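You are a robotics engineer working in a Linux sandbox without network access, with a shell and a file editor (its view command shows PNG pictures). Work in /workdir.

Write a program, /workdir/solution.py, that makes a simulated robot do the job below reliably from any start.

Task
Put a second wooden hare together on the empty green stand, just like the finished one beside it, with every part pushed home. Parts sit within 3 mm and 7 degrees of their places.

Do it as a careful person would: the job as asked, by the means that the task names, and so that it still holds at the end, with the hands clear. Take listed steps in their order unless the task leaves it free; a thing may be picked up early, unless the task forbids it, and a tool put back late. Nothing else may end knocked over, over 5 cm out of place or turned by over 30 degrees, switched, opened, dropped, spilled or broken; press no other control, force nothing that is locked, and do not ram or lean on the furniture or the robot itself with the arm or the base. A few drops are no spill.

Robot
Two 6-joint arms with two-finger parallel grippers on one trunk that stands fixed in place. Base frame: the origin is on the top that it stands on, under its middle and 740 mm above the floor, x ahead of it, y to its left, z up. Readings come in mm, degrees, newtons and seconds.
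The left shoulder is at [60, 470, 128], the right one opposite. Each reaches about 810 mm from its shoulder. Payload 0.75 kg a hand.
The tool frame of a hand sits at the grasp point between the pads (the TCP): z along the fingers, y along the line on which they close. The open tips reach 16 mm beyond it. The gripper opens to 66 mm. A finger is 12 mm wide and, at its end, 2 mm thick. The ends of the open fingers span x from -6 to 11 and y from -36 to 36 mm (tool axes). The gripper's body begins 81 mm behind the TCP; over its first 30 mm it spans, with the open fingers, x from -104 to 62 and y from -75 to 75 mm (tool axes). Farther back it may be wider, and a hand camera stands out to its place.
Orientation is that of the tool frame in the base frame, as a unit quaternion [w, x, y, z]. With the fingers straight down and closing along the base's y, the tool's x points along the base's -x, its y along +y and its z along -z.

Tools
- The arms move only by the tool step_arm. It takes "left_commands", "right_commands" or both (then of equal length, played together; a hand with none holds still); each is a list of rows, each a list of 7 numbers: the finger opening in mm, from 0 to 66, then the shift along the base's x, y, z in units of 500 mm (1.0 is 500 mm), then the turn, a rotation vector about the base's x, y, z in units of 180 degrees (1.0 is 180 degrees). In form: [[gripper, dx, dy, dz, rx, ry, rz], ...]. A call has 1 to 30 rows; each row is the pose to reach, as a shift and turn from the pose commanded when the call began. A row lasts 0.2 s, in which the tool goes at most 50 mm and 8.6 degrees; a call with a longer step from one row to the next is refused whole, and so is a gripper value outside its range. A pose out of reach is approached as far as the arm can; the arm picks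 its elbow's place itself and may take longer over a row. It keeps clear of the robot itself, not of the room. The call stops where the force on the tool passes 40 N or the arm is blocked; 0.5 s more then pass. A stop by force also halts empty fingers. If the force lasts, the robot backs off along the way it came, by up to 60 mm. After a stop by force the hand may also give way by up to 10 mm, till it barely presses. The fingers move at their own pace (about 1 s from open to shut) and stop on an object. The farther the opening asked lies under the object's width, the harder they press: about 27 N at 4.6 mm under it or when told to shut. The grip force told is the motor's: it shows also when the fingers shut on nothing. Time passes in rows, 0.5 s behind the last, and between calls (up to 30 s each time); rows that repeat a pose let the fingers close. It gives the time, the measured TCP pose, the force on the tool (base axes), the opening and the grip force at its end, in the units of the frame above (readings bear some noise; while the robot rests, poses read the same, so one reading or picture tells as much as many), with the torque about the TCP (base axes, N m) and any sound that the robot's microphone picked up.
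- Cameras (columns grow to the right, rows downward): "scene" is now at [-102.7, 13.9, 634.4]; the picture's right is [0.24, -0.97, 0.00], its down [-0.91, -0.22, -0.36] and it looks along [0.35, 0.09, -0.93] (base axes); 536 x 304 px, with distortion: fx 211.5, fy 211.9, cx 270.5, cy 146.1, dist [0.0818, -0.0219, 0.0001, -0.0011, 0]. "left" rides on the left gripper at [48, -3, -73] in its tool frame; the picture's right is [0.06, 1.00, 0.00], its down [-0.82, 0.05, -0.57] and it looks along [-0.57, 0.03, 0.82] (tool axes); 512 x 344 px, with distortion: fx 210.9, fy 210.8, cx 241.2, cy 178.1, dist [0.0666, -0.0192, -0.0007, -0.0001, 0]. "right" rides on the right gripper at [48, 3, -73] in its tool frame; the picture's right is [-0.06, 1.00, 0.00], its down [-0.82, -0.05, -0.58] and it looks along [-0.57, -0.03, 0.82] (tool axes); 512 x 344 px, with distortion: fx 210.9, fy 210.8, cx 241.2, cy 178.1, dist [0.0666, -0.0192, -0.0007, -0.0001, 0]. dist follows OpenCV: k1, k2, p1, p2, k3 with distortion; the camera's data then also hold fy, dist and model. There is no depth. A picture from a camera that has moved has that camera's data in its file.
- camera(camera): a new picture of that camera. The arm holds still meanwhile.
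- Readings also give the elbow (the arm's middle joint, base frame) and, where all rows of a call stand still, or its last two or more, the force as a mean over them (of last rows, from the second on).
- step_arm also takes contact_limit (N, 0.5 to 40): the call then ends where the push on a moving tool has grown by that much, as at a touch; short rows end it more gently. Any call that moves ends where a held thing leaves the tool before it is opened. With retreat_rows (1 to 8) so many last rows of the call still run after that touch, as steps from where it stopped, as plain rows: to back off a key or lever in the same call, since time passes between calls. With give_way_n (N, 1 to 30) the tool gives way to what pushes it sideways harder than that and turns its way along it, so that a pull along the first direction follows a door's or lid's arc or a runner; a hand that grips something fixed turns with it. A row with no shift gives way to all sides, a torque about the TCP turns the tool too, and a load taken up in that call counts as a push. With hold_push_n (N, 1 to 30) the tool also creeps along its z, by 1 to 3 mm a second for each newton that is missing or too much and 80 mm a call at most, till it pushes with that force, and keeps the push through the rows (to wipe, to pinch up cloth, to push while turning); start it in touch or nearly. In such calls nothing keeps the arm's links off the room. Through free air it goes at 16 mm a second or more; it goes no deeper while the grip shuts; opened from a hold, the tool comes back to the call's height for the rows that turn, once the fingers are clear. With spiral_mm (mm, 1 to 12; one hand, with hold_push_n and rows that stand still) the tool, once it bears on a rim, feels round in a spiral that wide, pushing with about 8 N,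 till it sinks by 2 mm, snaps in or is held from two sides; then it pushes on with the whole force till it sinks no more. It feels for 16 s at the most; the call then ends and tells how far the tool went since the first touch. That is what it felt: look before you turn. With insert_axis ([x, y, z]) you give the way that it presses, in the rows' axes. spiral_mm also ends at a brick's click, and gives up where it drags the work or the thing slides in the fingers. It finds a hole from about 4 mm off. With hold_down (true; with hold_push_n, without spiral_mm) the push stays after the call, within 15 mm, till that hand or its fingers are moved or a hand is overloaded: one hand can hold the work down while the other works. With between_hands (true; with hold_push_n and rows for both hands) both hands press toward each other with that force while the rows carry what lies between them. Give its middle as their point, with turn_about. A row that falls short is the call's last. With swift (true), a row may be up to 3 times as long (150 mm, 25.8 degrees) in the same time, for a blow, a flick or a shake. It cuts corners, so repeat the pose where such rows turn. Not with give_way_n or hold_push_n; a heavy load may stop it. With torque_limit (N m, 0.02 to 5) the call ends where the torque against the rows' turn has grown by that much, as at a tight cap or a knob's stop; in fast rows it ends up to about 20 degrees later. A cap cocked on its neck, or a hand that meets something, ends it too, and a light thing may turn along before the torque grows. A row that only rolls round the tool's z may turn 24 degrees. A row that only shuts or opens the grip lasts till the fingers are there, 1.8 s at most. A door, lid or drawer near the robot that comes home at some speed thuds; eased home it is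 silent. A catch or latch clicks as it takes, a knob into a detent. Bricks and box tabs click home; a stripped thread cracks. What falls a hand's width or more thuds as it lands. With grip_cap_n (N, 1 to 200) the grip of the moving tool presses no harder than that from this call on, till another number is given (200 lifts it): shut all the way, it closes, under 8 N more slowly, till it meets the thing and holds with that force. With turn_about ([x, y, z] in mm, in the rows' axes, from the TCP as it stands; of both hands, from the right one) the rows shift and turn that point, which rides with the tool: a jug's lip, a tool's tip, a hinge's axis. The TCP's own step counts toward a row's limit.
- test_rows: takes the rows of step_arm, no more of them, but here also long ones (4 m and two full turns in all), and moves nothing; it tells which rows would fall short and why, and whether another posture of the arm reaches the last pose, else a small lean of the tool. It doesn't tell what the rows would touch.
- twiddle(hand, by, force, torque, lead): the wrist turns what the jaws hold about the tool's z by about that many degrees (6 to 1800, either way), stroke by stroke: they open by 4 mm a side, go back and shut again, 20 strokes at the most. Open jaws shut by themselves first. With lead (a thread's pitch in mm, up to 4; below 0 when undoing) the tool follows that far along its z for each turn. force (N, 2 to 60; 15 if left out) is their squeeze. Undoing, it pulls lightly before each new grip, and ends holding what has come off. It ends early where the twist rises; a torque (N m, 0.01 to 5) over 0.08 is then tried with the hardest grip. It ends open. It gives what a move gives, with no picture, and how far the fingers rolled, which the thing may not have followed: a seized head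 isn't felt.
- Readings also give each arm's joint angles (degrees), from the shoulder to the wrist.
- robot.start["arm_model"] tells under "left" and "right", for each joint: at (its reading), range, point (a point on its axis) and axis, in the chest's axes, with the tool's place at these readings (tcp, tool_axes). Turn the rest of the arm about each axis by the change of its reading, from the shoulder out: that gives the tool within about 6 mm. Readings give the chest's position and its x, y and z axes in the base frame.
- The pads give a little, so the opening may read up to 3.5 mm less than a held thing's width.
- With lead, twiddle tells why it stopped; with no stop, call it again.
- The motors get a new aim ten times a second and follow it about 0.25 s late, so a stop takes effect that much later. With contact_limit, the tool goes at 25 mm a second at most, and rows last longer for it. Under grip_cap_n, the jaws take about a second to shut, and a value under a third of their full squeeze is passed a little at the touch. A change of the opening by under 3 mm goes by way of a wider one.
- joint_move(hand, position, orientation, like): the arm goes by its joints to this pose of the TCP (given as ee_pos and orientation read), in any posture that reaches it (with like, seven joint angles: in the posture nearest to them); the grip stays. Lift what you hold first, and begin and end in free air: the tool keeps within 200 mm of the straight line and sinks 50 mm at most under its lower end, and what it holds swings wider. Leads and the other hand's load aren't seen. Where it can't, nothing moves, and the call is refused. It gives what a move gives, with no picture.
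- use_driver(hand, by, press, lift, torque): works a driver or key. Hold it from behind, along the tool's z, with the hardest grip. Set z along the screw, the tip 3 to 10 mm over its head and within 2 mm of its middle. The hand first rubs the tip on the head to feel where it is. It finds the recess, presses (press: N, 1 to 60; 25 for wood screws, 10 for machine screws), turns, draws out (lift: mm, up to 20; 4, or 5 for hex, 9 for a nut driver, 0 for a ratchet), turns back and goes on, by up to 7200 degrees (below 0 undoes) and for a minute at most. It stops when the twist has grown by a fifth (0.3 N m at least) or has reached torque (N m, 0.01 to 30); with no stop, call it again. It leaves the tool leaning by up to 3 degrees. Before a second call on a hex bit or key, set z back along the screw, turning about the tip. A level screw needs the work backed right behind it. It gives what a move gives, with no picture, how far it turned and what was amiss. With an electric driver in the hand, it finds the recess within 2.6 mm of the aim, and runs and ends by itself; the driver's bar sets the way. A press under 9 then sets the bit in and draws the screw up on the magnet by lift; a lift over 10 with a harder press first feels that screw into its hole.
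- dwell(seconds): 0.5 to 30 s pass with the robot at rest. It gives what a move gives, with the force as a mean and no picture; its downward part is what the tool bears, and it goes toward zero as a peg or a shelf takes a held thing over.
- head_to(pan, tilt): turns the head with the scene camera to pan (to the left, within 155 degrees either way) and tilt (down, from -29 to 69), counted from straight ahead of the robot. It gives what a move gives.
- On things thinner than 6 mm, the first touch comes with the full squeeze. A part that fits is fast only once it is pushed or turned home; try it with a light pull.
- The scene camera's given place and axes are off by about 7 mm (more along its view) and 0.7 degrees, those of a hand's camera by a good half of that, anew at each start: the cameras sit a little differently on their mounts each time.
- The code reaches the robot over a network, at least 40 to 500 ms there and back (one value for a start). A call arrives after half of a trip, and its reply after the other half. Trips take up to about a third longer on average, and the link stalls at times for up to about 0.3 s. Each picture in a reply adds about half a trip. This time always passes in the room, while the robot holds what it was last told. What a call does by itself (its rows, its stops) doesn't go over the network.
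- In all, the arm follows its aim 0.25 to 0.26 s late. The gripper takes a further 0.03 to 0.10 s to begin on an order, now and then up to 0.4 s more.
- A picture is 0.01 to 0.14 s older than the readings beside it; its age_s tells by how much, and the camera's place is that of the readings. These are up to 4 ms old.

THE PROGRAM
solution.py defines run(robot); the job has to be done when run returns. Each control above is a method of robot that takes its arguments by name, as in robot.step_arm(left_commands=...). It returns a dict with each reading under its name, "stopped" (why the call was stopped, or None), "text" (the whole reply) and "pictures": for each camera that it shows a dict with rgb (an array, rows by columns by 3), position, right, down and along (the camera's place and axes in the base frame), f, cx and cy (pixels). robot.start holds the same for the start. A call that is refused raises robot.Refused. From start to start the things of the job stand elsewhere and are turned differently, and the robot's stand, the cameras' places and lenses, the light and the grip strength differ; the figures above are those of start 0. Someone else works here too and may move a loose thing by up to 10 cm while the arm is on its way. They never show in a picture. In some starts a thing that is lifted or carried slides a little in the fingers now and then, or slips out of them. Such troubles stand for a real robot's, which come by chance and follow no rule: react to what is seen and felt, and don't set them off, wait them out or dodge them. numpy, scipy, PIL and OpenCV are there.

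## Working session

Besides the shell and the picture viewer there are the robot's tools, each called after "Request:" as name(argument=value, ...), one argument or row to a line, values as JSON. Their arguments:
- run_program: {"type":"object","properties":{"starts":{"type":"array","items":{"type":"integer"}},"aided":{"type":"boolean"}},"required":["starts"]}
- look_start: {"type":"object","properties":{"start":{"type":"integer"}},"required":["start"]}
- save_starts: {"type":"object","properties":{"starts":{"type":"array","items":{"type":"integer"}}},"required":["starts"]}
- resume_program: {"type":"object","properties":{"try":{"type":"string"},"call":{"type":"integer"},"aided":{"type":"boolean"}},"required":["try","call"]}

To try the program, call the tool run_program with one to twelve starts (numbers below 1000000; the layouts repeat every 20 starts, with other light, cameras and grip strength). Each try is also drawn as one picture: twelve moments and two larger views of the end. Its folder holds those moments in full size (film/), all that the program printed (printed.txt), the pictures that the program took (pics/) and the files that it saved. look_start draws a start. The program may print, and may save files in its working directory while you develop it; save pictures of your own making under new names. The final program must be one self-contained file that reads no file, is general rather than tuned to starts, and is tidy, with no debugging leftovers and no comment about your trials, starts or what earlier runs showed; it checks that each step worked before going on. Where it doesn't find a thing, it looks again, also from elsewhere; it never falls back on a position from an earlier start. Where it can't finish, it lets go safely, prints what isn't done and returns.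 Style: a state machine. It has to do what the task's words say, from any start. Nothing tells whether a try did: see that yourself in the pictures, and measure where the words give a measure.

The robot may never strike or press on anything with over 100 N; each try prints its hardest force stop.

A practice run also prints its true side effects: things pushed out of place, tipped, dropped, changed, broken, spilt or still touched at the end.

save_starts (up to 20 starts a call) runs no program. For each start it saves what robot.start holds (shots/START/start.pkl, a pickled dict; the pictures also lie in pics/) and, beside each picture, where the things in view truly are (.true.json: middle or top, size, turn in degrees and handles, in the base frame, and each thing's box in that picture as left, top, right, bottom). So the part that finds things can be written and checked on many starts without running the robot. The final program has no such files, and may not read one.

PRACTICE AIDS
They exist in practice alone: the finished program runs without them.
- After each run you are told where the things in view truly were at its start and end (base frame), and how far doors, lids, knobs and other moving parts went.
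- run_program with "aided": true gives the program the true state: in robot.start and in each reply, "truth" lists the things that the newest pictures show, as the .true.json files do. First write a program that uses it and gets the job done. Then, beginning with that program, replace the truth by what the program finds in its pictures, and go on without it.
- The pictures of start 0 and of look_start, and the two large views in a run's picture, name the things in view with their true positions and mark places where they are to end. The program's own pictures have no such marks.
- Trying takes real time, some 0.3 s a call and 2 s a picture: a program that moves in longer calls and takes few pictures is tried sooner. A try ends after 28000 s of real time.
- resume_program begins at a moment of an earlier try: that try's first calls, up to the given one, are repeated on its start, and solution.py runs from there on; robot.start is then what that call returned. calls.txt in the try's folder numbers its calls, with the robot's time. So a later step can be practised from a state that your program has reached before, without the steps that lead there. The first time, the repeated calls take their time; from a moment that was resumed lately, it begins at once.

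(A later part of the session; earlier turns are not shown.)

```bash
cd /workdir; wc -l src/*.py dev/*.py; cat dev/build.py
```

```text
    85 src/a_geometry.py
   139 src/b_shapes.py
   213 src/c_parts.py
   322 src/d_vision.py
   257 src/e_arm.py
   145 src/f_room.py
   142 src/g_planner.py
   294 src/h_finder.py
   314 src/i_job.py
    12 dev/an10.py
    21 dev/an11.py
    26 dev/an3.py
    31 dev/an3b.py
    24 dev/an4.py
    20 dev/an5.py
    27 dev/an6.py
     9 dev/an7.py
    13 dev/an8.py
    16 dev/an9.py
    19 dev/ba1.py
    34 dev/ba2.py
    83 dev/base.py
     6 dev/build.py
    36 dev/det1.py
    24 dev/e1.py
    36 dev/e2.py
    34 dev/e3.py
    23 dev/e4.py
    32 dev/e5.py
    31 dev/e6.py
    27 dev/e7.py
    55 dev/fit_finger.py
    39 dev/fit_hare.py
    25 dev/fit_parts.py
    15 dev/fit_stand.py
    30 dev/hooks.py
    41 dev/id1.py
  1925 dev/lib.py
    49 dev/models0.py
    17 dev/mont.py
    52 dev/ov.py
    13 dev/plot.py
    41 dev/pt1.py
    26 dev/pt2.py
    50 dev/sf.py
    45 dev/sf_all.py
    20 dev/sf_board.py
    14 dev/sf_body.py
    18 dev/sf_hare.py
     8 dev/show.py
    16 dev/show2.py
    22 dev/sim.py
     6 dev/t1.py
    21 dev/t2.py
     6 dev/t3.py
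    11 dev/t4.py
    14 dev/t5.py
     4 dev/t6.py
   146 dev/trk.py
    41 dev/vis0.py
   171 dev/x1.py
    20 dev/x2.py
  5456 total
import glob,sys
src=''.join(open(f).read().rstrip()+'\n\n\n' for f in sorted(glob.glob('/workdir/src/[a-z]_*.py')))
open('/workdir/dev/lib.py','w').write(src.rstrip()+'\n')
if len(sys.argv)>1:
    extra=''.join(open('/workdir/dev/'+f).read()+'\n\n' for f in sys.argv[1:] if f!='final')
    open('/workdir/solution.py','w').write((src+extra).rstrip()+'\n')
```

```bash
cd /workdir; cat src/a_geometry.py src/b_shapes.py src/c_parts.py
```

```text
"""Puts the second wooden hare together on the empty green stand.

Lengths are in mm, angles in degrees, and poses are 4 x 4 matrices in the base frame.
"""
import copy
from collections import Counter, namedtuple
from dataclasses import dataclass
from functools import cached_property, lru_cache
from itertools import islice, product
from operator import itemgetter

import cv2
import numpy as np
from scipy.interpolate import CubicSpline
from scipy.linalg import block_diag
from scipy.ndimage import gaussian_filter, gaussian_filter1d, maximum_filter, uniform_filter1d
from scipy.optimize import least_squares
from scipy.spatial import ConvexHull
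from scipy.spatial.transform import Rotation
from scipy.special import softmax

# ---------------------------------------------------------------- geometry

X, Y, Z = np.eye(3)


def shift(x=0.0, y=0.0, z=0.0):
    pose = np.eye(4)
    pose[:3, 3] = x, y, z
    return pose


def turn(axis, degrees):
    pose = np.eye(4)
    pose[:3, :3] = cv2.Rodrigues(np.asarray(axis, float) * np.radians(degrees))[0]
    return pose


def frame(rotation, origin):
    pose = shift(*origin)
    pose[:3, :3] = rotation
    return pose


def inverse(pose):
    return frame(pose[:3, :3].T, -pose[:3, :3].T @ pose[:3, 3])


def carry(pose, points):
    return np.asarray(points) @ pose[:3, :3].T + pose[:3, 3]


def rotation_vector(matrix):
    return Rotation.from_matrix(matrix[:3, :3]).as_rotvec(degrees=True)


def nudge(pose, step, pivot=(0, 0, 0)):
    """The pose shifted by step[:3] and turned by step[3:] about a point of its own."""
    rotation = turn(step[3:], 1)[:3, :3] @ pose[:3, :3]
    return frame(rotation, carry(pose, pivot) + step[:3] - rotation @ pivot)


def difference(pose, other, pivot=(0, 0, 0)):
    """The step that nudges other into pose."""
    return np.r_[carry(pose, pivot) - carry(other, pivot), rotation_vector(pose @ inverse(other))]


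def norm(vectors):
    return np.linalg.norm(vectors, axis=-1)


def unit(vectors):
    return vectors / np.maximum(norm(vectors), 1e-9)[..., None]


def angle_between(a, b):
    return np.degrees(np.arccos(np.clip(unit(a) @ unit(b), -1, 1)))


def heading(pose):
    return np.degrees(np.arctan2(pose[1, 0], pose[0, 0]))


def levelled(pose):
    return shift(*pose[:2, 3]) @ turn(Z, heading(pose))
# ---------------------------------------------------------------- shapes

GREEN, RED, BROWN, WOOD, WHITE, BLUE, DARK, PINK, BLACK, GREY, OAK = range(11)
Piece = namedtuple("Piece", "corners paint planes middle radius")
Mark = namedtuple("Mark", "corners paint normals piece")


class Shape:
    """A rigid thing: convex pieces, and marks (holes and patches of paint) drawn on them."""

    def __init__(self, pieces, marks=()):
        loops = [np.asarray(item[0], float) for item in (*pieces, *marks)]
        self.points = np.vstack(loops)
        ends = np.cumsum([0] + [len(loop) for loop in loops])
        spans = [np.arange(a, b) for a, b in zip(ends, ends[1:])]
        self.pieces = []
        for span, (_, paint) in zip(spans, pieces):
            points = self.points[span]
            planes = np.unique(ConvexHull(points).equations.round(4), axis=0)
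            middle = (points.min(0) + points.max(0)) / 2
            self.pieces.append(Piece(span, paint, planes, middle, norm(points - middle).max()))
        self.marks = [Mark(span, paint, np.broadcast_to(normals, (len(span), 3)), piece)
                      for span, (_, paint, normals, piece) in zip(spans[len(pieces):], marks)]
        self.low, self.high = self.points.min(0), self.points.max(0)
        self.middle = (self.low + self.high) / 2
        self.radius = norm(self.points - self.middle).max()

    @cached_property
    def skin(self):
        """Points about 4 mm apart along the edges of the pieces."""
        points = []
        for piece in self.pieces:
            corners = self.points[piece.corners]
            points.append(corners)
            sides = np.unique(np.sort(ConvexHull(corners).simplices[:, [0, 1, 1, 2, 2, 0]].reshape(-1, 2)), axis=0)
            points += [np.linspace(a, b, int(norm(b - a) / 4) + 2) for a, b in corners[sides] if norm(b - a) > 6]
        points = np.vstack(points)
        return points[np.unique((points / 3).round(), axis=0, return_index=True)[1]]

    def distance(self, points, horizon):
        """How near the points come (negative inside), if that is under horizon."""
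        points = points[np.maximum(self.low - points, points - self.high).max(1) < horizon]
        for piece in self.pieces:
            near = points[norm(points - piece.middle) < piece.radius + max(horizon, 0)]
            if len(near):
                horizon = min(horizon, (near @ piece.planes[:, :3].T + piece.planes[:, 3]).max(1).min())
        return horizon


def joined(things):
    """One shape out of several, each at its pose."""
    pieces, marks = [], []
    for shape, pose in things:
        points = carry(pose, shape.points)
        marks += [(points[m.corners], m.paint, m.normals @ pose[:3, :3].T, m.piece + len(pieces)) for m in shape.marks]
        pieces += [(points[piece.corners], piece.paint) for piece in shape.pieces]
    return Shape(pieces, marks)


def resting(shape, up):
    """The pose of a shape that lies with this side up and its middle over the origin."""
    pose = frame(Rotation.align_vectors([Z], [up])[0].as_matrix(), (0, 0, 0))
    return shift(*-carry(pose, shape.middle)) @ pose


def clearance(movers, obstacles, horizon=20.0):
    """The least gap between two lists of placed shapes, if that is under horizon."""
    for shape, pose in movers:
        for other, place in obstacles:
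            between = inverse(place) @ pose
            middle = carry(between, shape.middle)
            if norm(middle - middle.clip(other.low, other.high)) < shape.radius + max(horizon, 0):
                horizon = other.distance(carry(between, shape.skin), horizon)
                horizon = shape.distance(carry(inverse(between), other.skin), horizon)
    return horizon


def rectangle(x, y, length, width=None):
    half = np.array([length, length if width is None else width]) / 2
    return np.array([[1, 1], [-1, 1], [-1, -1], [1, -1]]) * half + [x, y]


def rounded(x0, x1, y0, y1, radii, steps=5):
    arcs = []
    corners = [(x1, y1, 1, 1), (x0, y1, -1, 1), (x0, y0, -1, -1), (x1, y0, 1, -1)]
    for quarter, ((x, y, sx, sy), r) in enumerate(zip(corners, radii)):
        a = (quarter + np.linspace(0, 1, steps + 1)) * np.pi / 2
        arcs.append(np.c_[x - sx * r + r * np.cos(a), y - sy * r + r * np.sin(a)])
    return np.vstack(arcs)


def circle(radius, steps=32):
    a = np.arange(steps) * 2 * np.pi / steps
    return np.c_[np.cos(a), np.sin(a)] * radius


def level(outline, z):
    return np.c_[outline, np.full(len(outline), z)]


def prism(outline, z0, z1):
    return np.vstack([level(outline, z0), level(outline, z1)])


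def slab(outline, z0, z1, bevel=0.7):
    """A prism with bevelled rims."""
    tangents = unit(np.roll(outline, -1, 0) - np.roll(outline, 1, 0))
    normals = tangents[:, ::-1] * [1, -1]
    face = outline - bevel * normals * np.sign(np.sum(normals * (outline - outline.mean(0)), 1))[:, None]
    return np.vstack([prism(face, z0, z1), prism(outline, z0 + bevel, z1 - bevel)])


def box(x0, x1, y0, y1, z0, z1):
    return prism(np.array([[x0, y0], [x1, y0], [x1, y1], [x0, y1]]), z0, z1)


def peg(length, width, root, tip, x=0.0, y=0.0):
    """A square peg with a chamfered tip."""
    shoulder = tip - 1.5 * np.sign(tip - root)
    return np.vstack([prism(rectangle(x, y, length, width), root, shoulder),
                      level(rectangle(x, y, length - 2, width - 2), tip)])


def turned(heights, radii, steps=32):
    return np.vstack([level(circle(r, steps), z) for z, r in zip(heights, radii)])


def barrel(heights, radii, rings=13, steps=32):
    """A turned piece with a smooth profile through these radii."""
    share = -np.cos(np.linspace(0.35, np.pi - 0.35, rings))
    z = np.interp(share, share[[0, -1]], [heights[0], heights[-1]])
    return turned(z, np.sqrt(CubicSpline(heights, np.square(radii))(z)), steps)


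def ball(middle, radius, steps=12):
    a = np.linspace(0.2, np.pi - 0.2, steps // 2 + 1)
    return turned(np.cos(a), np.sin(a), steps) * radius + middle


# ---------------------------------------------------------------- the robot's own shapes
# The hand frame has the tool's axes, and its origin midway between the fingertips.

DOWN = turn(Y, 180)
WRIST = Shape([(piece, BLACK) for piece in (
    box(-33, 20, -76, 76, -118, -94), box(20, 58, -24, 24, -128, -80),
    box(-107, -33, -32, 32, -158, -108), box(-50, 35, -40, 40, -250, -118))])
FOREARM_SHAPE = Shape([(prism(circle(48, 8), -20, 330)[:, [2, 0, 1]], BLACK)])
TRUNK = Shape([(piece, BLACK) for piece in (
    prism(circle(48, 16), 0, 46), prism(circle(34, 12), 46, 108),
    np.vstack([level(circle(24, 8), 108), level(circle(24, 8) - [130, 0], 600)]))])
ARM_BASE = Shape([(prism(circle(115, 12), 0, 30), BLACK), (prism(circle(70, 12), 30, 190), BLACK)])


@lru_cache(256)
def fingers(opening):
    """The tapered ends of both fingers, and their roots."""
    def section(side, z, x0, x1, inner, outer):
        return [[x, side * (opening / 2 + y), z] for x in (x0, x1) for y in (inner, outer)]

    ends, roots = [], []
    for side in (1, -1):
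        waist = section(side, -45, -21.2, 14, 4.2, 21.3)
        ends.append((section(side, 0, -5, 5, 0, 1.7) + waist, BLACK))
        roots.append((waist + section(side, -58, -33, 25, 5, 31) + section(side, -95, -33, 25, 6, 32), BLACK))
    return Shape(ends), Shape(roots)


def hand_shapes(hand, opening):
    return [(shape, hand) for shape in (*fingers(round(opening, 1)), WRIST)]


# ---------------------------------------------------------------- the things of the job
# A part's frame has x to the hare's front, y to its left and z up, as the part sits in the hare.

BOARD_TOP, STAND_TOP = 6.0, 22.0
RACK_SLOTS = shift(-45, 108, 19), shift(-45, 160, 19)


@dataclass(eq=False)
class Grasp:
    hand: np.ndarray
    width: float
    cost: float


@dataclass(eq=False)
class Kind:
    name: str
    shape: Shape
    seats: list                     # its places in the stand's frame
    travel: float                   # how far it slides on or in
    grasps: list
    rests: list                     # sides that may face up, each with the cost of setting it down so
    joint: tuple = (0, 0, 0)        # the point that enters first
    way: tuple = (0, 0, -1)         # the direction in which it goes home
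    turns: int = 1                  # how many turns about z fill a seat alike

    def __post_init__(self):
        self.paint, self.way = self.shape.pieces[0].paint, np.array(self.way, float)
        self.grasps = [grasp for grasp in self.grasps
                       if clearance(hand_shapes(grasp.hand, grasp.width + 3), [(self.shape, np.eye(4))], 1) > 0.8]


def hole(x, y, z, length, width=None, facing=Z):
    return level(rectangle(x, y, length, width), z), DARK, facing, 0


def grasps(centre, across, width, depth, best_lean, leans, cost=0.0):
    """Grasps that close along a line and come from above, leaning about that line.

    The fingertips reach depth beyond the centre. A negative lean lowers the hand's camera.
    """
    result = []
    for closing in (across, -across):
        upright = frame(np.c_[np.cross(Z, closing), closing, -Z], centre)
        result += [Grasp(upright @ turn(Y, lean) @ shift(z=depth), width, cost + ((lean - best_lean) / 30) ** 2)
                   for lean in leans]
    return result


def spins(count):
    return [turn(Z, 360 * k / count) for k in range(count)]


def rolled(angles):
    """The rests of a round thing that lies on its side."""
    return [(turn(Z, angle)[:3, 0], np.inf) for angle in angles]


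def make_stand():
    plate = prism(rounded(-48, 48, -60, 60, (30, 30, 24, 24)), BOARD_TOP, STAND_TOP)
    return Shape([(plate, GREEN), (peg(12, 12, STAND_TOP, 47, x=-10), WOOD)], [hole(20, 39.1, STAND_TOP, 8.5)])


def make_board():
    rack = rectangle(-45, 134, 26, 84)
    holders = (45, 168, 26, 32, 8.5, 8.5), (45, 112.5, 30, 24, 17.6, 9.5), (-6, -266.5, 30, 24, 17.6, 9.5)
    blocks = [(prism(outline, BOARD_TOP, 19), WOOD) for outline in (rack, *(rectangle(*h[:4]) for h in holders))]
    slots = [(level(rectangle(*h[:2], *h[4:]), 19), DARK, Z, k) for k, h in enumerate(holders, 2)]
    return Shape([(box(-95, 95, -330, 330, 0, BOARD_TOP), GREY), *blocks], slots)


def make_feet():
    toe = rounded(13.5, 46, 3, 21, (8.4, 0.5, 0.5, 8.4), 4)
    outlines = [rounded(-15, 13.5, -21, 21, (0.5, 6.6, 6.6, 0.5), 4), toe, toe * [1, -1]]
    shape = Shape([(slab(part, 0, 9, 0.5), WHITE) for part in outlines], [hole(0, 0, 9, 12), hole(0, 0, 0, 12, facing=-Z)])
    holds = [grasp for x, cost in ((2, 0), (12, 0.7), (24, 2), (34, 3))
             for z, extra in ((1.8, 0), (3.5, 0.7), (5, 2))
             for grasp in grasps((x, 0, z), Y, 42, 0, 0, range(-45, 46, 15), cost + extra)]
    return Kind("feet", shape, [shift(-10, 0, 22)], 25, holds, [(Z, 0)])


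def make_body():
    trunk = barrel((0, 6, 16, 28, 40, 50, 58, 64), (16.9, 22.75, 26.5, 27.2, 25.75, 22.75, 18, 11.7), 15, 40)
    trunk[:, 1] = trunk[:, 1].clip(-22, 22)
    y, z = (circle(1, 20) * [10.7, 12.2] + [0, 27.6]).T
    belly = np.c_[np.sqrt((27.1 - 0.0075 * (z - 25.5) ** 2) ** 2 - y ** 2), y, z]
    sides = [(level(rectangle(0, 42, 8), 22 * side)[:, [0, 2, 1]], DARK, side * Y, 0) for side in (1, -1)]
    shape = Shape([(trunk, BROWN), (peg(10, 10, 64, 84), WOOD), (ball((-28, 0, 16), 8.05, 20), WHITE)],
                  [hole(0, 0, 0, 12, facing=-Z), (belly, WHITE, unit(belly * [1, 1, 0]), 0), *sides])
    holds = grasps((0, 0, 36), Y, 44, 8, -15, range(-60, 61, 15))
    for angle in range(-30, 31, 15):
        holds += grasps((0, 0, 33), turn(Z, angle)[:3, 0], 54, 5, 0, range(-60, 61, 15), 4)
    rests = [(Z, 0), (Y, 1), (-Y, 1)] + rolled((0, 45, 135, 180, 225, 315))
    return Kind("body", shape, [shift(-10, 0, 31)], 16, holds, rests)


def make_collar():
    wing = np.array([[x, y, side * z] for x in (13.5, 20.9) for y, z in ((0, 1.2), (13, 3.75)) for side in (1, -1)])
    shape = Shape([(piece, RED) for piece in (slab(circle(15), -4, 4, 1), wing, wing * [1, -1, 1], ball((19.8, 0, 0), 3))],
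                  [hole(0, 0, 4, 10), hole(0, 0, -4, 10, facing=-Z)])
    holds = [grasp for angle in (0, -15, 15) for z, extra in ((-2.3, 0), (-1, 0.7), (0.5, 2))
             for grasp in grasps((0, 0, z), turn(Z, angle)[:3, 1], 30, 0, 0, range(-45, 46, 15), extra + abs(angle) / 8)]
    holds += [grasp for z, extra in ((-2.3, 3), (-1, 4)) for grasp in grasps((3, 0, z), X, 36, 0, 0, range(-45, 46, 15), extra)]
    return Kind("collar", shape, [shift(-10, 0, 99)], 20, holds, [(Z, 0)], (0, 0, -4))


def make_head():
    pieces = [(barrel(np.linspace(0, 34, 5), (14.5, 21.35, 22.8, 21.55, 15.95), 11, 40), BROWN),
              (ball((22.3, 0, 15), 2.9), PINK)]
    for side in (1, -1):
        pieces += [(ball((20.9, 3.8 * side, 10.7), np.array([2.8, 5.3, 3.7])), WHITE),
                   (ball((20.1, 8.7 * side, 22), np.array([1.85, 1.85, 2.4])), DARK)]
    shape = Shape(pieces, [hole(0, 0, 0, 10, facing=-Z), hole(0, 9.5, 34, 6, 8), hole(0, -9.5, 34, 6, 8)])
    holds = [grasp for angle in range(-45, 46, 15)
             for grasp in grasps((0, 0, 18), turn(Z, angle)[:3, 1], 46, 8, -15, range(-60, 61, 15), abs(angle) / 45)]
    holds += grasps((0, 0, 17), Y, 46, 6, 0, (-135, -120, 120, 135))
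    rests = [(Z, 0), (-Z, 1), (X, 6)] + rolled(range(60, 360, 60))
    return Kind("head", shape, [shift(-10, 0, 103)], 12, holds, rests)


def make_ear():
    def leaf(profile):
        return np.array(profile + [(-y, z) for y, z in profile[::-1]])

    blade = leaf([(5.8, 0), (7.95, 25), (7.5, 32), (2.7, 50.1), (0.7, 52)])
    inside = leaf([(2.1, 7.7), (4.5, 27.2), (3.8, 33), (0.9, 44.6)])
    shape = Shape([(slab(blade, -2.95, 2.95, 0.6)[:, [2, 0, 1]], BROWN), (peg(5.8, 8, 0, -11), WOOD)],
                  [(level(inside, 3)[:, [2, 0, 1]], PINK, X, 0)])
    holds = grasps((0, 0, 28), X, 6, 8, -15, range(-60, 61, 15)) + grasps((0, 0, 28), Y, 16, 8, -15, range(-60, 61, 15), 1)
    for x in (-2, 2):
        for z, width, cost in ((28, 16, 3), (40, 12.5, 5)):
            holds += grasps((x, 0, z), Y, width, 0, 0, (-60, -45, -30, 30, 45, 60), cost)
    return Kind("ear", shape, [shift(-10, -9.5, 137), shift(-10, 9.5, 137)], 11, holds, [(X, 0), (-X, 0)], (0, 0, -11))


def make_arm():
    plate = rounded(-8.55, 8.55, -30.8, 9, (8, 8, 4.6, 4.6), 4)
    plate[:, 0] *= np.interp(plate[:, 1], (-26, 1), (0.925, 1))
    shape = Shape([(slab(plate, 0, 8.8, 0.6)[:, [0, 2, 1]], BROWN), (peg(8, 8, 0, -12)[:, [0, 2, 1]], WOOD)])
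    holds = grasps((0, 4.4, -25), Y, 9, 2, 0, (-60, -50, -45, -40, 40, 45, 50, 60), 4)
    for y, side in ((6, 1), (4, -1)):
        for grasp in grasps((0, y, -7), X, 17, 0, 0, range(-75, 76, 15)):
            outward = np.degrees(np.arcsin(-grasp.hand[1, 2]))
            if (outward + 1) * side > 0:
                holds.append(Grasp(grasp.hand, grasp.width, min(((outward - 30) / 30) ** 2, 3) + (grasp.hand[1, 0] < 0)))
    seats = [shift(-10, 22, 73), shift(-10, -22, 73) @ turn(Z, 180)]
    rests = [(Z, 2), (X, 0), (-X, 0), (-Y, 0), (Y + 0.45 * Z, 0)]
    return Kind("arm", shape, seats, 12, holds, rests, (0, -12, 0), (0, -1, 0))


def make_egg():
    profile = CubicSpline((0, 3.3, 8.4, 15, 21.7, 28.4, 33.4), np.square((5.9, 9.7, 12, 12.95, 11.85, 8.6, 2)))
    bands = (0, 1.5, 4, 7, 10.7), (10.7, 13.1), (13.1, 16, 19), (19, 21.2), (21.2, 24, 26.5, 28.8, 30.8, 32.2, 33.1, 33.4)
    pieces = [(turned(band, np.sqrt(profile(band)), 28), (BLUE, WHITE)[k % 2]) for k, band in enumerate(bands)]
    shape = Shape(pieces + [(peg(8, 8, 0, -10), WOOD)])
    holds = [grasp for angle in range(0, 180, 15)
             for grasp in grasps((0, 0, 15), turn(Z, angle)[:3, 1], 26, 7, -30, range(-60, 61, 15))]
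    return Kind("egg", shape, [shift(20, 39, 21.7)], 10, holds, [(Z, 2)] + rolled((0, 30, 60)), (0, 0, -10), turns=4)


STAND, BOARD = make_stand(), make_board()
FEET, EGG, BODY, ARM, COLLAR, HEAD, EAR = KINDS = (
    make_feet(), make_egg(), make_body(), make_arm(), make_collar(), make_head(), make_ear())
NEEDS = {BODY: FEET, ARM: BODY, COLLAR: BODY, HEAD: COLLAR, EAR: HEAD}
HOSTS = {ARM: BODY, COLLAR: BODY, HEAD: BODY, EAR: HEAD}
UNKNOWN_PART = Shape([(prism(circle(32, 12), 0, 90), BROWN)])


def assembly(fitted):
    """The stand with these seats filled: pairs of a kind and the number of its seat."""
    return joined([(STAND, np.eye(4))] + [(kind.shape, kind.seats[number]) for kind, number in fitted])


FINISHED_HARE = assembly([(kind, number) for kind in KINDS for number in range(len(kind.seats))])


def pokes():
    """Poses of the shut hand, in an arm's frame, in which the fingertips touch the arm's outer face."""
    hands = [shift(z=-5) @ turn(Z, swing) @ turn(X, -lean) @ DOWN @ spin
             for swing in (-30, 0, 30) for lean in (45, 60) for spin in spins(4)]
    return [Grasp(shift(y=ARM.shape.high[1] - carry(hand, fingers(0)[0].points)[:, 1].min()) @ hand, 0, 0) for hand in hands]
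```

```bash
cd /workdir; cat src/d_vision.py
```

```text
# ---------------------------------------------------------------- vision

Outline = namedtuple("Outline", "points pixels normals inner outer ends")
Fit = namedtuple("Fit", "pose score information count")
BOARD_TINT = np.array([0.08, 0.12])
# One row for each paint: weights of the colour terms in Picture.paints.
PAINT_WEIGHTS = np.array([
    [-1.62, -7.02, 4.43, -0.17, -1.13, -1.42, 1.05, -3.27, 0.49, 0.46, 0.55],
    [-3.99, 2.05, -1.35, 2.30, 1.84, 1.65, -1.98, 0.04, 0.78, 0.30, -0.56],
    [-2.47, 6.04, -1.21, -0.06, -2.22, 4.76, -1.52, 3.25, -1.63, -0.23, -0.31],
    [-3.32, 2.33, 4.37, -0.13, -1.24, -2.06, 1.93, -0.56, 1.78, 0.16, -0.09],
    [2.10, 1.72, 2.12, 2.95, -0.90, -0.96, -4.15, -1.02, -4.39, -0.64, -0.16],
    [5.06, -6.92, -7.22, -0.53, 1.13, 2.35, 1.90, 0.36, -0.28, -1.13, -0.20],
    [2.38, -3.96, -3.54, 0.51, 2.84, -0.25, 2.19, -0.23, 0.91, -0.31, -1.51],
    [-1.91, 6.93, -4.07, 0.18, -0.66, -0.23, -0.85, 0.90, -2.16, -0.62, 0.52],
    [4.36, -2.75, -4.67, -6.27, 0.67, -0.43, 3.33, 0.81, 2.79, 1.45, 2.41],
    [1.70, -4.78, 7.25, 0.83, 1.86, -0.51, -2.57, -0.43, 0.49, -0.09, -0.12],
    [-2.29, 6.36, 3.90, 0.39, -2.20, -2.91, 0.66, 0.16, 1.23, 0.65, -0.52]], np.float32)


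class Picture:
    """A camera picture with its lens, its pose and the things that ride in front of it."""

    def __init__(self, data, tint=BOARD_TINT):
        self.image = data["rgb"].astype(np.float32)
        self.size = np.array(self.image.shape[1::-1])
        self.focus = np.array([data["f"], data.get("fy", data["f"])])
        self.centre = np.array([data["cx"], data["cy"]])
        self.lens = data.get("dist", np.zeros(5))
        axes = Rotation.from_matrix(np.c_[data["right"], data["down"], data["along"]])
        self.pose = frame(axes.as_matrix(), data["position"])
        self.arm, self.riders = None, []
        self.balance(tint)

    def colours(self):
        """Red against green, green against blue, and brightness, all as logarithms."""
        red, green, blue = np.log(cv2.GaussianBlur(self.image, (0, 0), 0.6) + 8).transpose(2, 0, 1)
        return red - green, green - blue, (red + green + blue) / 3

    def balance(self, tint):
        """Works out how likely each paint is at each pixel, given the tint that the grey board has."""
        a, b, light = self.colours()
        cast = np.float32(tint - BOARD_TINT)
        a, b, c, local = (a - cast[0]) * 4, (b - cast[1]) * 4, (light - 4.4) * 1.5, light - cv2.blur(light, (55, 55))
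        terms = np.array([np.ones_like(a), a, b, c, a * a, a * b, b * b, a * c, b * c, c * c, local * 3])
        self.paints = softmax(np.tensordot(PAINT_WEIGHTS, terms, 1), axis=0)

    def project(self, points):
        """Pixels of points given in the camera's frame."""
        k1, k2, p1, p2, k3 = self.lens
        x, y = points[..., 0] / points[..., 2], points[..., 1] / points[..., 2]
        r = np.minimum(x * x + y * y, 2.6)
        gain = 1 + r * (k1 + r * (k2 + r * k3))
        u = x * gain + 2 * p1 * x * y + p2 * (r + 2 * x * x)
        v = y * gain + p1 * (r + 2 * y * y) + 2 * p2 * x * y
        return np.stack([u, v], -1) * self.focus + self.centre

    def pixels(self, points):
        local = carry(inverse(self.pose), points)
        local[..., 2] = np.maximum(local[..., 2], 5)
        return self.project(local)

    def rays(self, pixels):
        pixels = np.asarray(pixels, float)
        rays = np.concatenate([(pixels - self.centre) / self.focus, np.ones_like(pixels[..., :1])], -1)
        for _ in range(6):
            rays[..., :2] -= (self.project(rays) - pixels) / self.focus
        return rays @ self.pose[:3, :3].T

    def on_level(self, pixels, z):
        rays, eye = self.rays(pixels), self.pose[:3, 3]
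        return eye + rays * (z - eye[2]) / np.minimum(rays[..., 2:], -1e-3)

    def holds(self, pixels, margin=3):
        return ((pixels > margin) & (pixels < self.size - 1 - margin)).all(-1)


def sample(image, pixels):
    pixels = pixels.astype(np.float32)
    return cv2.remap(image, pixels[..., 0], pixels[..., 1], cv2.INTER_CUBIC, borderMode=cv2.BORDER_REPLICATE)


def entry(piece, eye, targets):
    """Where the rays from eye enter a convex piece: 1 is at the target, inf is a miss."""
    result = np.full(len(targets), np.inf)
    rays = targets - eye
    near = norm(np.cross(unit(rays), piece.middle - eye)) < piece.radius
    if near.any():
        slope = rays[near] @ piece.planes[:, :3].T
        where = -(piece.planes[:, :3] @ eye + piece.planes[:, 3]) / np.where(slope == 0, 1e-9, slope)
        first = np.where(slope < 0, where, -np.inf).max(1)
        last = np.where(slope >= 0, where, np.inf).min(1)
        result[near] = np.where((first < last) & (last > 0), first, np.inf)
    return result


def walk(corners, local, pixels, usable, spacing):
    """Even samples round a loop: its two corners, the blend of them and the outward normal."""
    following = np.roll(corners, -1)
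    a, b = pixels[corners], pixels[following]
    lengths = norm(b - a) + 1e-9
    marks = np.r_[0, np.cumsum(lengths)]
    count = int(min(marks[-1] / spacing, 400)) + 1
    along = (np.arange(count) + 0.5) * marks[-1] / count
    side = np.searchsorted(marks, along) - 1
    share = (along - marks[side]) / lengths[side]
    first, second = corners[side], following[side]
    blend = share * local[first, 2] / (share * local[first, 2] + (1 - share) * local[second, 2])
    winding = np.sign(np.sum(a[:, 0] * b[:, 1] - a[:, 1] * b[:, 0]))
    normals = (b - a)[side, ::-1] * [winding, -winding] / lengths[side, None]
    return np.c_[first, second, blend, normals][usable[first] & usable[second] & (marks[-1] > 6)]


def outline(picture, shape, pose, others=(), spacing=2.0):
    """Samples on those edges of the shape that the picture should show."""
    to_camera = inverse(picture.pose) @ pose
    eye = inverse(to_camera)[:3, 3]
    local = carry(to_camera, shape.points)
    usable = local[:, 2] > 8
    local[:, 2] = np.maximum(local[:, 2], 8)
    pixels = picture.project(local)
    flat = (local[:, :2] / local[:, 2:]).astype(np.float32)
    loops = []
    for index, piece in enumerate(shape.pieces):
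        hull = cv2.convexHull(flat[piece.corners], returnPoints=False)[:, 0]
        loops.append((piece.corners[hull], index, piece.paint, -1))
    for mark in shape.marks:
        facing = np.sum(unit(eye - shape.points[mark.corners]) * mark.normals, 1) > 0.25
        usable[mark.corners] &= facing
        if facing.any():
            loops.append((mark.corners, mark.piece, mark.paint, shape.pieces[mark.piece].paint))
    rows = [walk(loop[0], local, pixels, usable, spacing) for loop in loops]
    owner, inner, outer = np.repeat([loop[1:] for loop in loops], [len(r) for r in rows], 0).T
    rows = np.vstack(rows)
    ends, blend, normals = rows[:, :2].astype(int), rows[:, 2:3], rows[:, 3:]
    points = shape.points[ends[:, 0]] * (1 - blend) + shape.points[ends[:, 1]] * blend
    local = carry(to_camera, points)
    pixels = picture.project(local)
    keep = picture.holds(pixels) & (norm(local[:, :2]) < 1.5 * local[:, 2])

    beside = carry(picture.pose, local + level(normals, 0) * local[:, 2:] * 0.8 / picture.focus[0])
    limit = 1 - 1.5 / norm(local)
    behind = np.where(outer >= 0, -np.inf, np.inf)
    for number, (thing, place) in enumerate([(shape, pose), *others, *picture.riders]):
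        if number and thing is shape and place is pose:
            continue
        back = inverse(place)
        eye, targets = carry(back, picture.pose[:3, 3]), carry(back, beside)
        if not np.any(norm(np.cross(unit(targets - eye), thing.middle - eye)) < thing.radius):
            continue
        for index, piece in enumerate(thing.pieces):
            depth = entry(piece, eye, targets)
            if number == 0:
                depth[owner == index] = np.inf
            keep &= depth > limit
            nearer = depth < behind
            behind[nearer], outer[nearer] = depth[nearer], piece.paint
    keep &= outer != inner
    return Outline(points[keep], pixels[keep], normals[keep], inner[keep], outer[keep], rows[keep, :3])


def find_edges(picture, edges, reach):
    """How far outside each sample the picture's edge lies, and how convincing it is."""
    steps = np.arange(-reach - 3, reach + 3.01, 0.5)
    across = edges.pixels[:, None] + steps[:, None] * edges.normals[:, None]
    tangents = edges.normals[:, None, ::-1] * [1, -1]
    colours = sum(sample(picture.image, across + k * tangents) for k in (-0.8, 0, 0.8)) / 3
    slope = 2 * norm(gaussian_filter1d(colours, 1.2, axis=1, order=1))
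    contrast = slope / (gaussian_filter1d(colours.mean(2), 2, axis=1) + 25)
    inside = np.zeros(slope.shape)
    for paints, weight in ((edges.inner, 1.0), (edges.outer, -0.7)):
        for paint in np.unique(paints[paints >= 0]):
            inside[paints == paint] += weight * sample(picture.paints[paint], across[paints == paint])
    inside = uniform_filter1d(inside, 4, axis=1)
    quality = np.zeros(slope.shape)
    quality[:, 4:-4] = np.clip(0.2 + inside[:, :-8] - inside[:, 8:], 0.02, 1)
    quality[:, 1:-1] *= (slope[:, 1:-1] > slope[:, :-2]) & (slope[:, 1:-1] >= slope[:, 2:])
    quality *= contrast / (contrast + 0.08) * (np.abs(steps) <= reach)
    best = np.argmax(quality * np.exp(-0.5 * (steps / reach) ** 2), 1).clip(1, len(steps) - 2)
    before, peak, after = (slope[np.arange(len(best)), best + k] for k in (-1, 0, 1))
    fine = np.clip((before - after) / np.minimum(before - 2 * peak + after, -1e-6), -2, 2)
    return steps[best] + fine / 4, quality[np.arange(len(best)), best]


def leverage(picture, edges, pose, pivot):
    """Pixels by which each edge sample moves outward for each component of a nudge."""
    points = carry(pose, edges.points)
    local = carry(inverse(picture.pose), points)
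    normals = edges.normals * picture.focus
    pull = np.c_[normals, -np.sum(normals * local[:, :2], 1) / local[:, 2]] / local[:, 2:]
    pull = pull @ picture.pose[:3, :3].T
    return np.c_[pull, np.radians(np.cross(points - carry(pose, pivot), pull))]


def stiffness(spread, axes=np.eye(4)):
    """Information matrix of a pose known to within spread, along and about the given axes."""
    basis = np.kron(np.eye(2), axes[:3, :3])
    return basis @ np.diag(np.array(spread, float) ** -2) @ basis.T


def loosened(information, spread):
    """What is left of an information matrix under a further doubt of this spread."""
    return np.linalg.inv(np.linalg.inv(information) + np.diag(np.square(spread)))


def doubt(picture, reference):
    """Information matrix of a picture's pose against that of another: nearby postures agree best."""
    same_arm = picture.arm is not None and picture.arm is reference.arm
    spread = min(1.8, 0.05 + 0.015 * np.abs(picture.joints - reference.joints).sum()) if same_arm else 1.8
    return stiffness(spread * np.array([1, 1, 1, 0.2, 0.2, 0.2]))


def fit_together(pictures, guesses, others=(), reaches=(6, 4, 2.5, 1.5)):
    """Draws the edges of some shapes onto those of the pictures.

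    A guess is a shape, a pose and a prior that holds it near that pose. The last picture is taken to be
    where it says; the others may be a little off.
    """
    shapes, expected, priors = zip(*guesses)
    count, pivot = len(shapes), carry(expected[0], shapes[0].middle)
    prior = block_diag(*priors, *(doubt(picture, pictures[-1]) for picture in pictures[:-1]))
    state, poses = np.zeros((count + len(pictures), 6)), list(expected)
    for reach in reaches:
        rows = []
        for slot, picture in enumerate(pictures, count):
            error = nudge(np.eye(4), state[slot], pivot)
            placed = [(shape, error @ pose) for shape, pose in zip(shapes, poses)]
            for index, (shape, pose) in enumerate(placed):
                edges = outline(picture, shape, pose, [*placed, *others])
                lever = np.zeros((len(edges.points), *state.shape))
                if len(lever):
                    lever[:, index] = leverage(picture, edges, pose, shape.middle)
                    lever[:, slot] = leverage(picture, edges, pose, carry(inverse(pose), pivot))
                    rows.append(np.c_[lever[:, :-1].reshape(len(lever), -1), *find_edges(picture, edges, reach),
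                                      np.full(len(lever), index)])
        if sum(map(len, rows)) < 12:
            return [Fit(pose, 0.0, prior, 0) for _, pose, prior in guesses]
        rows = np.vstack(rows)
        lever, (offsets, quality, owner) = rows[:, :-3], rows[:, -3:].T
        step, scale = np.zeros(len(prior)), max(0.35, reach / 4)
        for power in (1, 1, 2, 2, 2):
            weights = quality / (1 + ((offsets - lever @ step) / scale) ** 2) ** power / (2 * scale) ** 2
            information = lever.T @ (lever * weights[:, None])
            step = np.linalg.solve(information + prior, lever.T @ (weights * offsets) - prior @ state[:-1].ravel())
        state[:-1] += step.reshape(-1, 6)
        poses = [nudge(pose, change, shape.middle) for pose, change, shape in zip(expected, state, shapes)]
    merit = quality * np.exp(-0.5 * ((offsets - lever @ step) / 0.7) ** 2)
    counts = np.bincount(owner.astype(int), minlength=count)
    return [Fit(poses[k], merit[owner == k].sum() / max(counts[k], 1), (information + prior)[6 * k:, 6 * k:][:6, :6], counts[k])
            for k in range(count)]


def fit(pictures, shape, pose, prior, others=(), reaches=(6, 4, 2.5, 1.5)):
    return fit_together(pictures, [(shape, pose, prior)], others, reaches)[0]


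def best_fit(pictures, shape, poses, prior, others=(), reaches=(6, 4, 2.5, 1.5, 1.5)):
    return max((fit(pictures, shape, pose, prior, others, reaches) for pose in poses), key=evidence)


def evidence(found):
    """Edges that were found count for a fit, and edges that are missing against it."""
    return found.count * (found.score - 0.25)


def grid(reach, step):
    """Level offsets within reach."""
    steps = np.arange(-(reach // step), reach // step + 1) * step
    offsets = level(np.stack(np.meshgrid(steps, steps), -1).reshape(-1, 2), 0)
    return offsets[norm(offsets) <= reach]


def slide(pictures, shape, pose, offsets, others=(), band=2.0):
    """Shifts a pose to where the paints change across its outline as they should. Returns merit and pose."""
    middle = carry(pose, shape.middle)
    merit = np.zeros(len(offsets))
    for picture in pictures:
        edges = outline(picture, shape, pose, others, 3.0)
        moved = picture.pixels(carry(pose, edges.points) + offsets[:, None])
        depth = max(1.2, band * picture.focus[0] / norm(middle - picture.pose[:3, 3]))
        for side in (1, -1):
            u, v = (moved - side * depth * edges.normals).round().clip(0, picture.size - 1).astype(int).transpose(2, 0, 1)
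            merit += side * picture.paints[edges.inner, v, u].sum(1)
        merit -= 0.25 * len(edges.inner)
    return merit.max(), shift(*offsets[merit.argmax()]) @ pose


def board_tint(pictures, board):
    """The tint with which a camera shows the grey board."""
    spots = carry(board, grid(330, 15) * [0.25, 1, 0] + [0, 0, BOARD_TOP])
    tints = []
    for picture in pictures:
        pixels = picture.pixels(spots)
        u, v = pixels[picture.holds(pixels)].astype(int).T
        a, b, light = (colour[v, u] for colour in picture.colours())
        tints.append(np.c_[a, b][(light > 4.4) & (np.abs(a - BOARD_TINT[0]) < 0.2)])
    tints = np.vstack(tints)
    return np.median(tints, 0) if len(tints) > 50 else BOARD_TINT


def cover(picture, things):
    """A mask of the pixels that these things take up, leaving out flat ground."""
    mask = np.zeros(picture.image.shape[:2], np.float32)
    for shape, pose in things:
        points = carry(pose, shape.points)
        pixels, ahead = picture.pixels(points).clip(-9000, 9000), carry(inverse(picture.pose), points)[:, 2] > 5
        for piece in shape.pieces:
            if piece.paint not in (GREEN, GREY) and ahead[piece.corners].any():
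                cv2.fillConvexPoly(mask, cv2.convexHull(np.int32(pixels[piece.corners].round())), 1)
    return mask


def vote(pictures, paints, points, known):
    """For each paint, how much of it the pictures show at each point of a field, where no known thing is in the way."""
    votes, voters = 0, 0.3
    for picture in pictures:
        pixels = picture.pixels(points)
        free = 1 - cv2.dilate(cover(picture, known + picture.riders), np.ones((5, 5)))
        weight = picture.holds(pixels) * sample(free, pixels).clip(0, 1)
        votes = votes + weight * np.array([sample(picture.paints[paint], pixels) for paint in paints])
        voters = voters + weight
    return votes / voters
```

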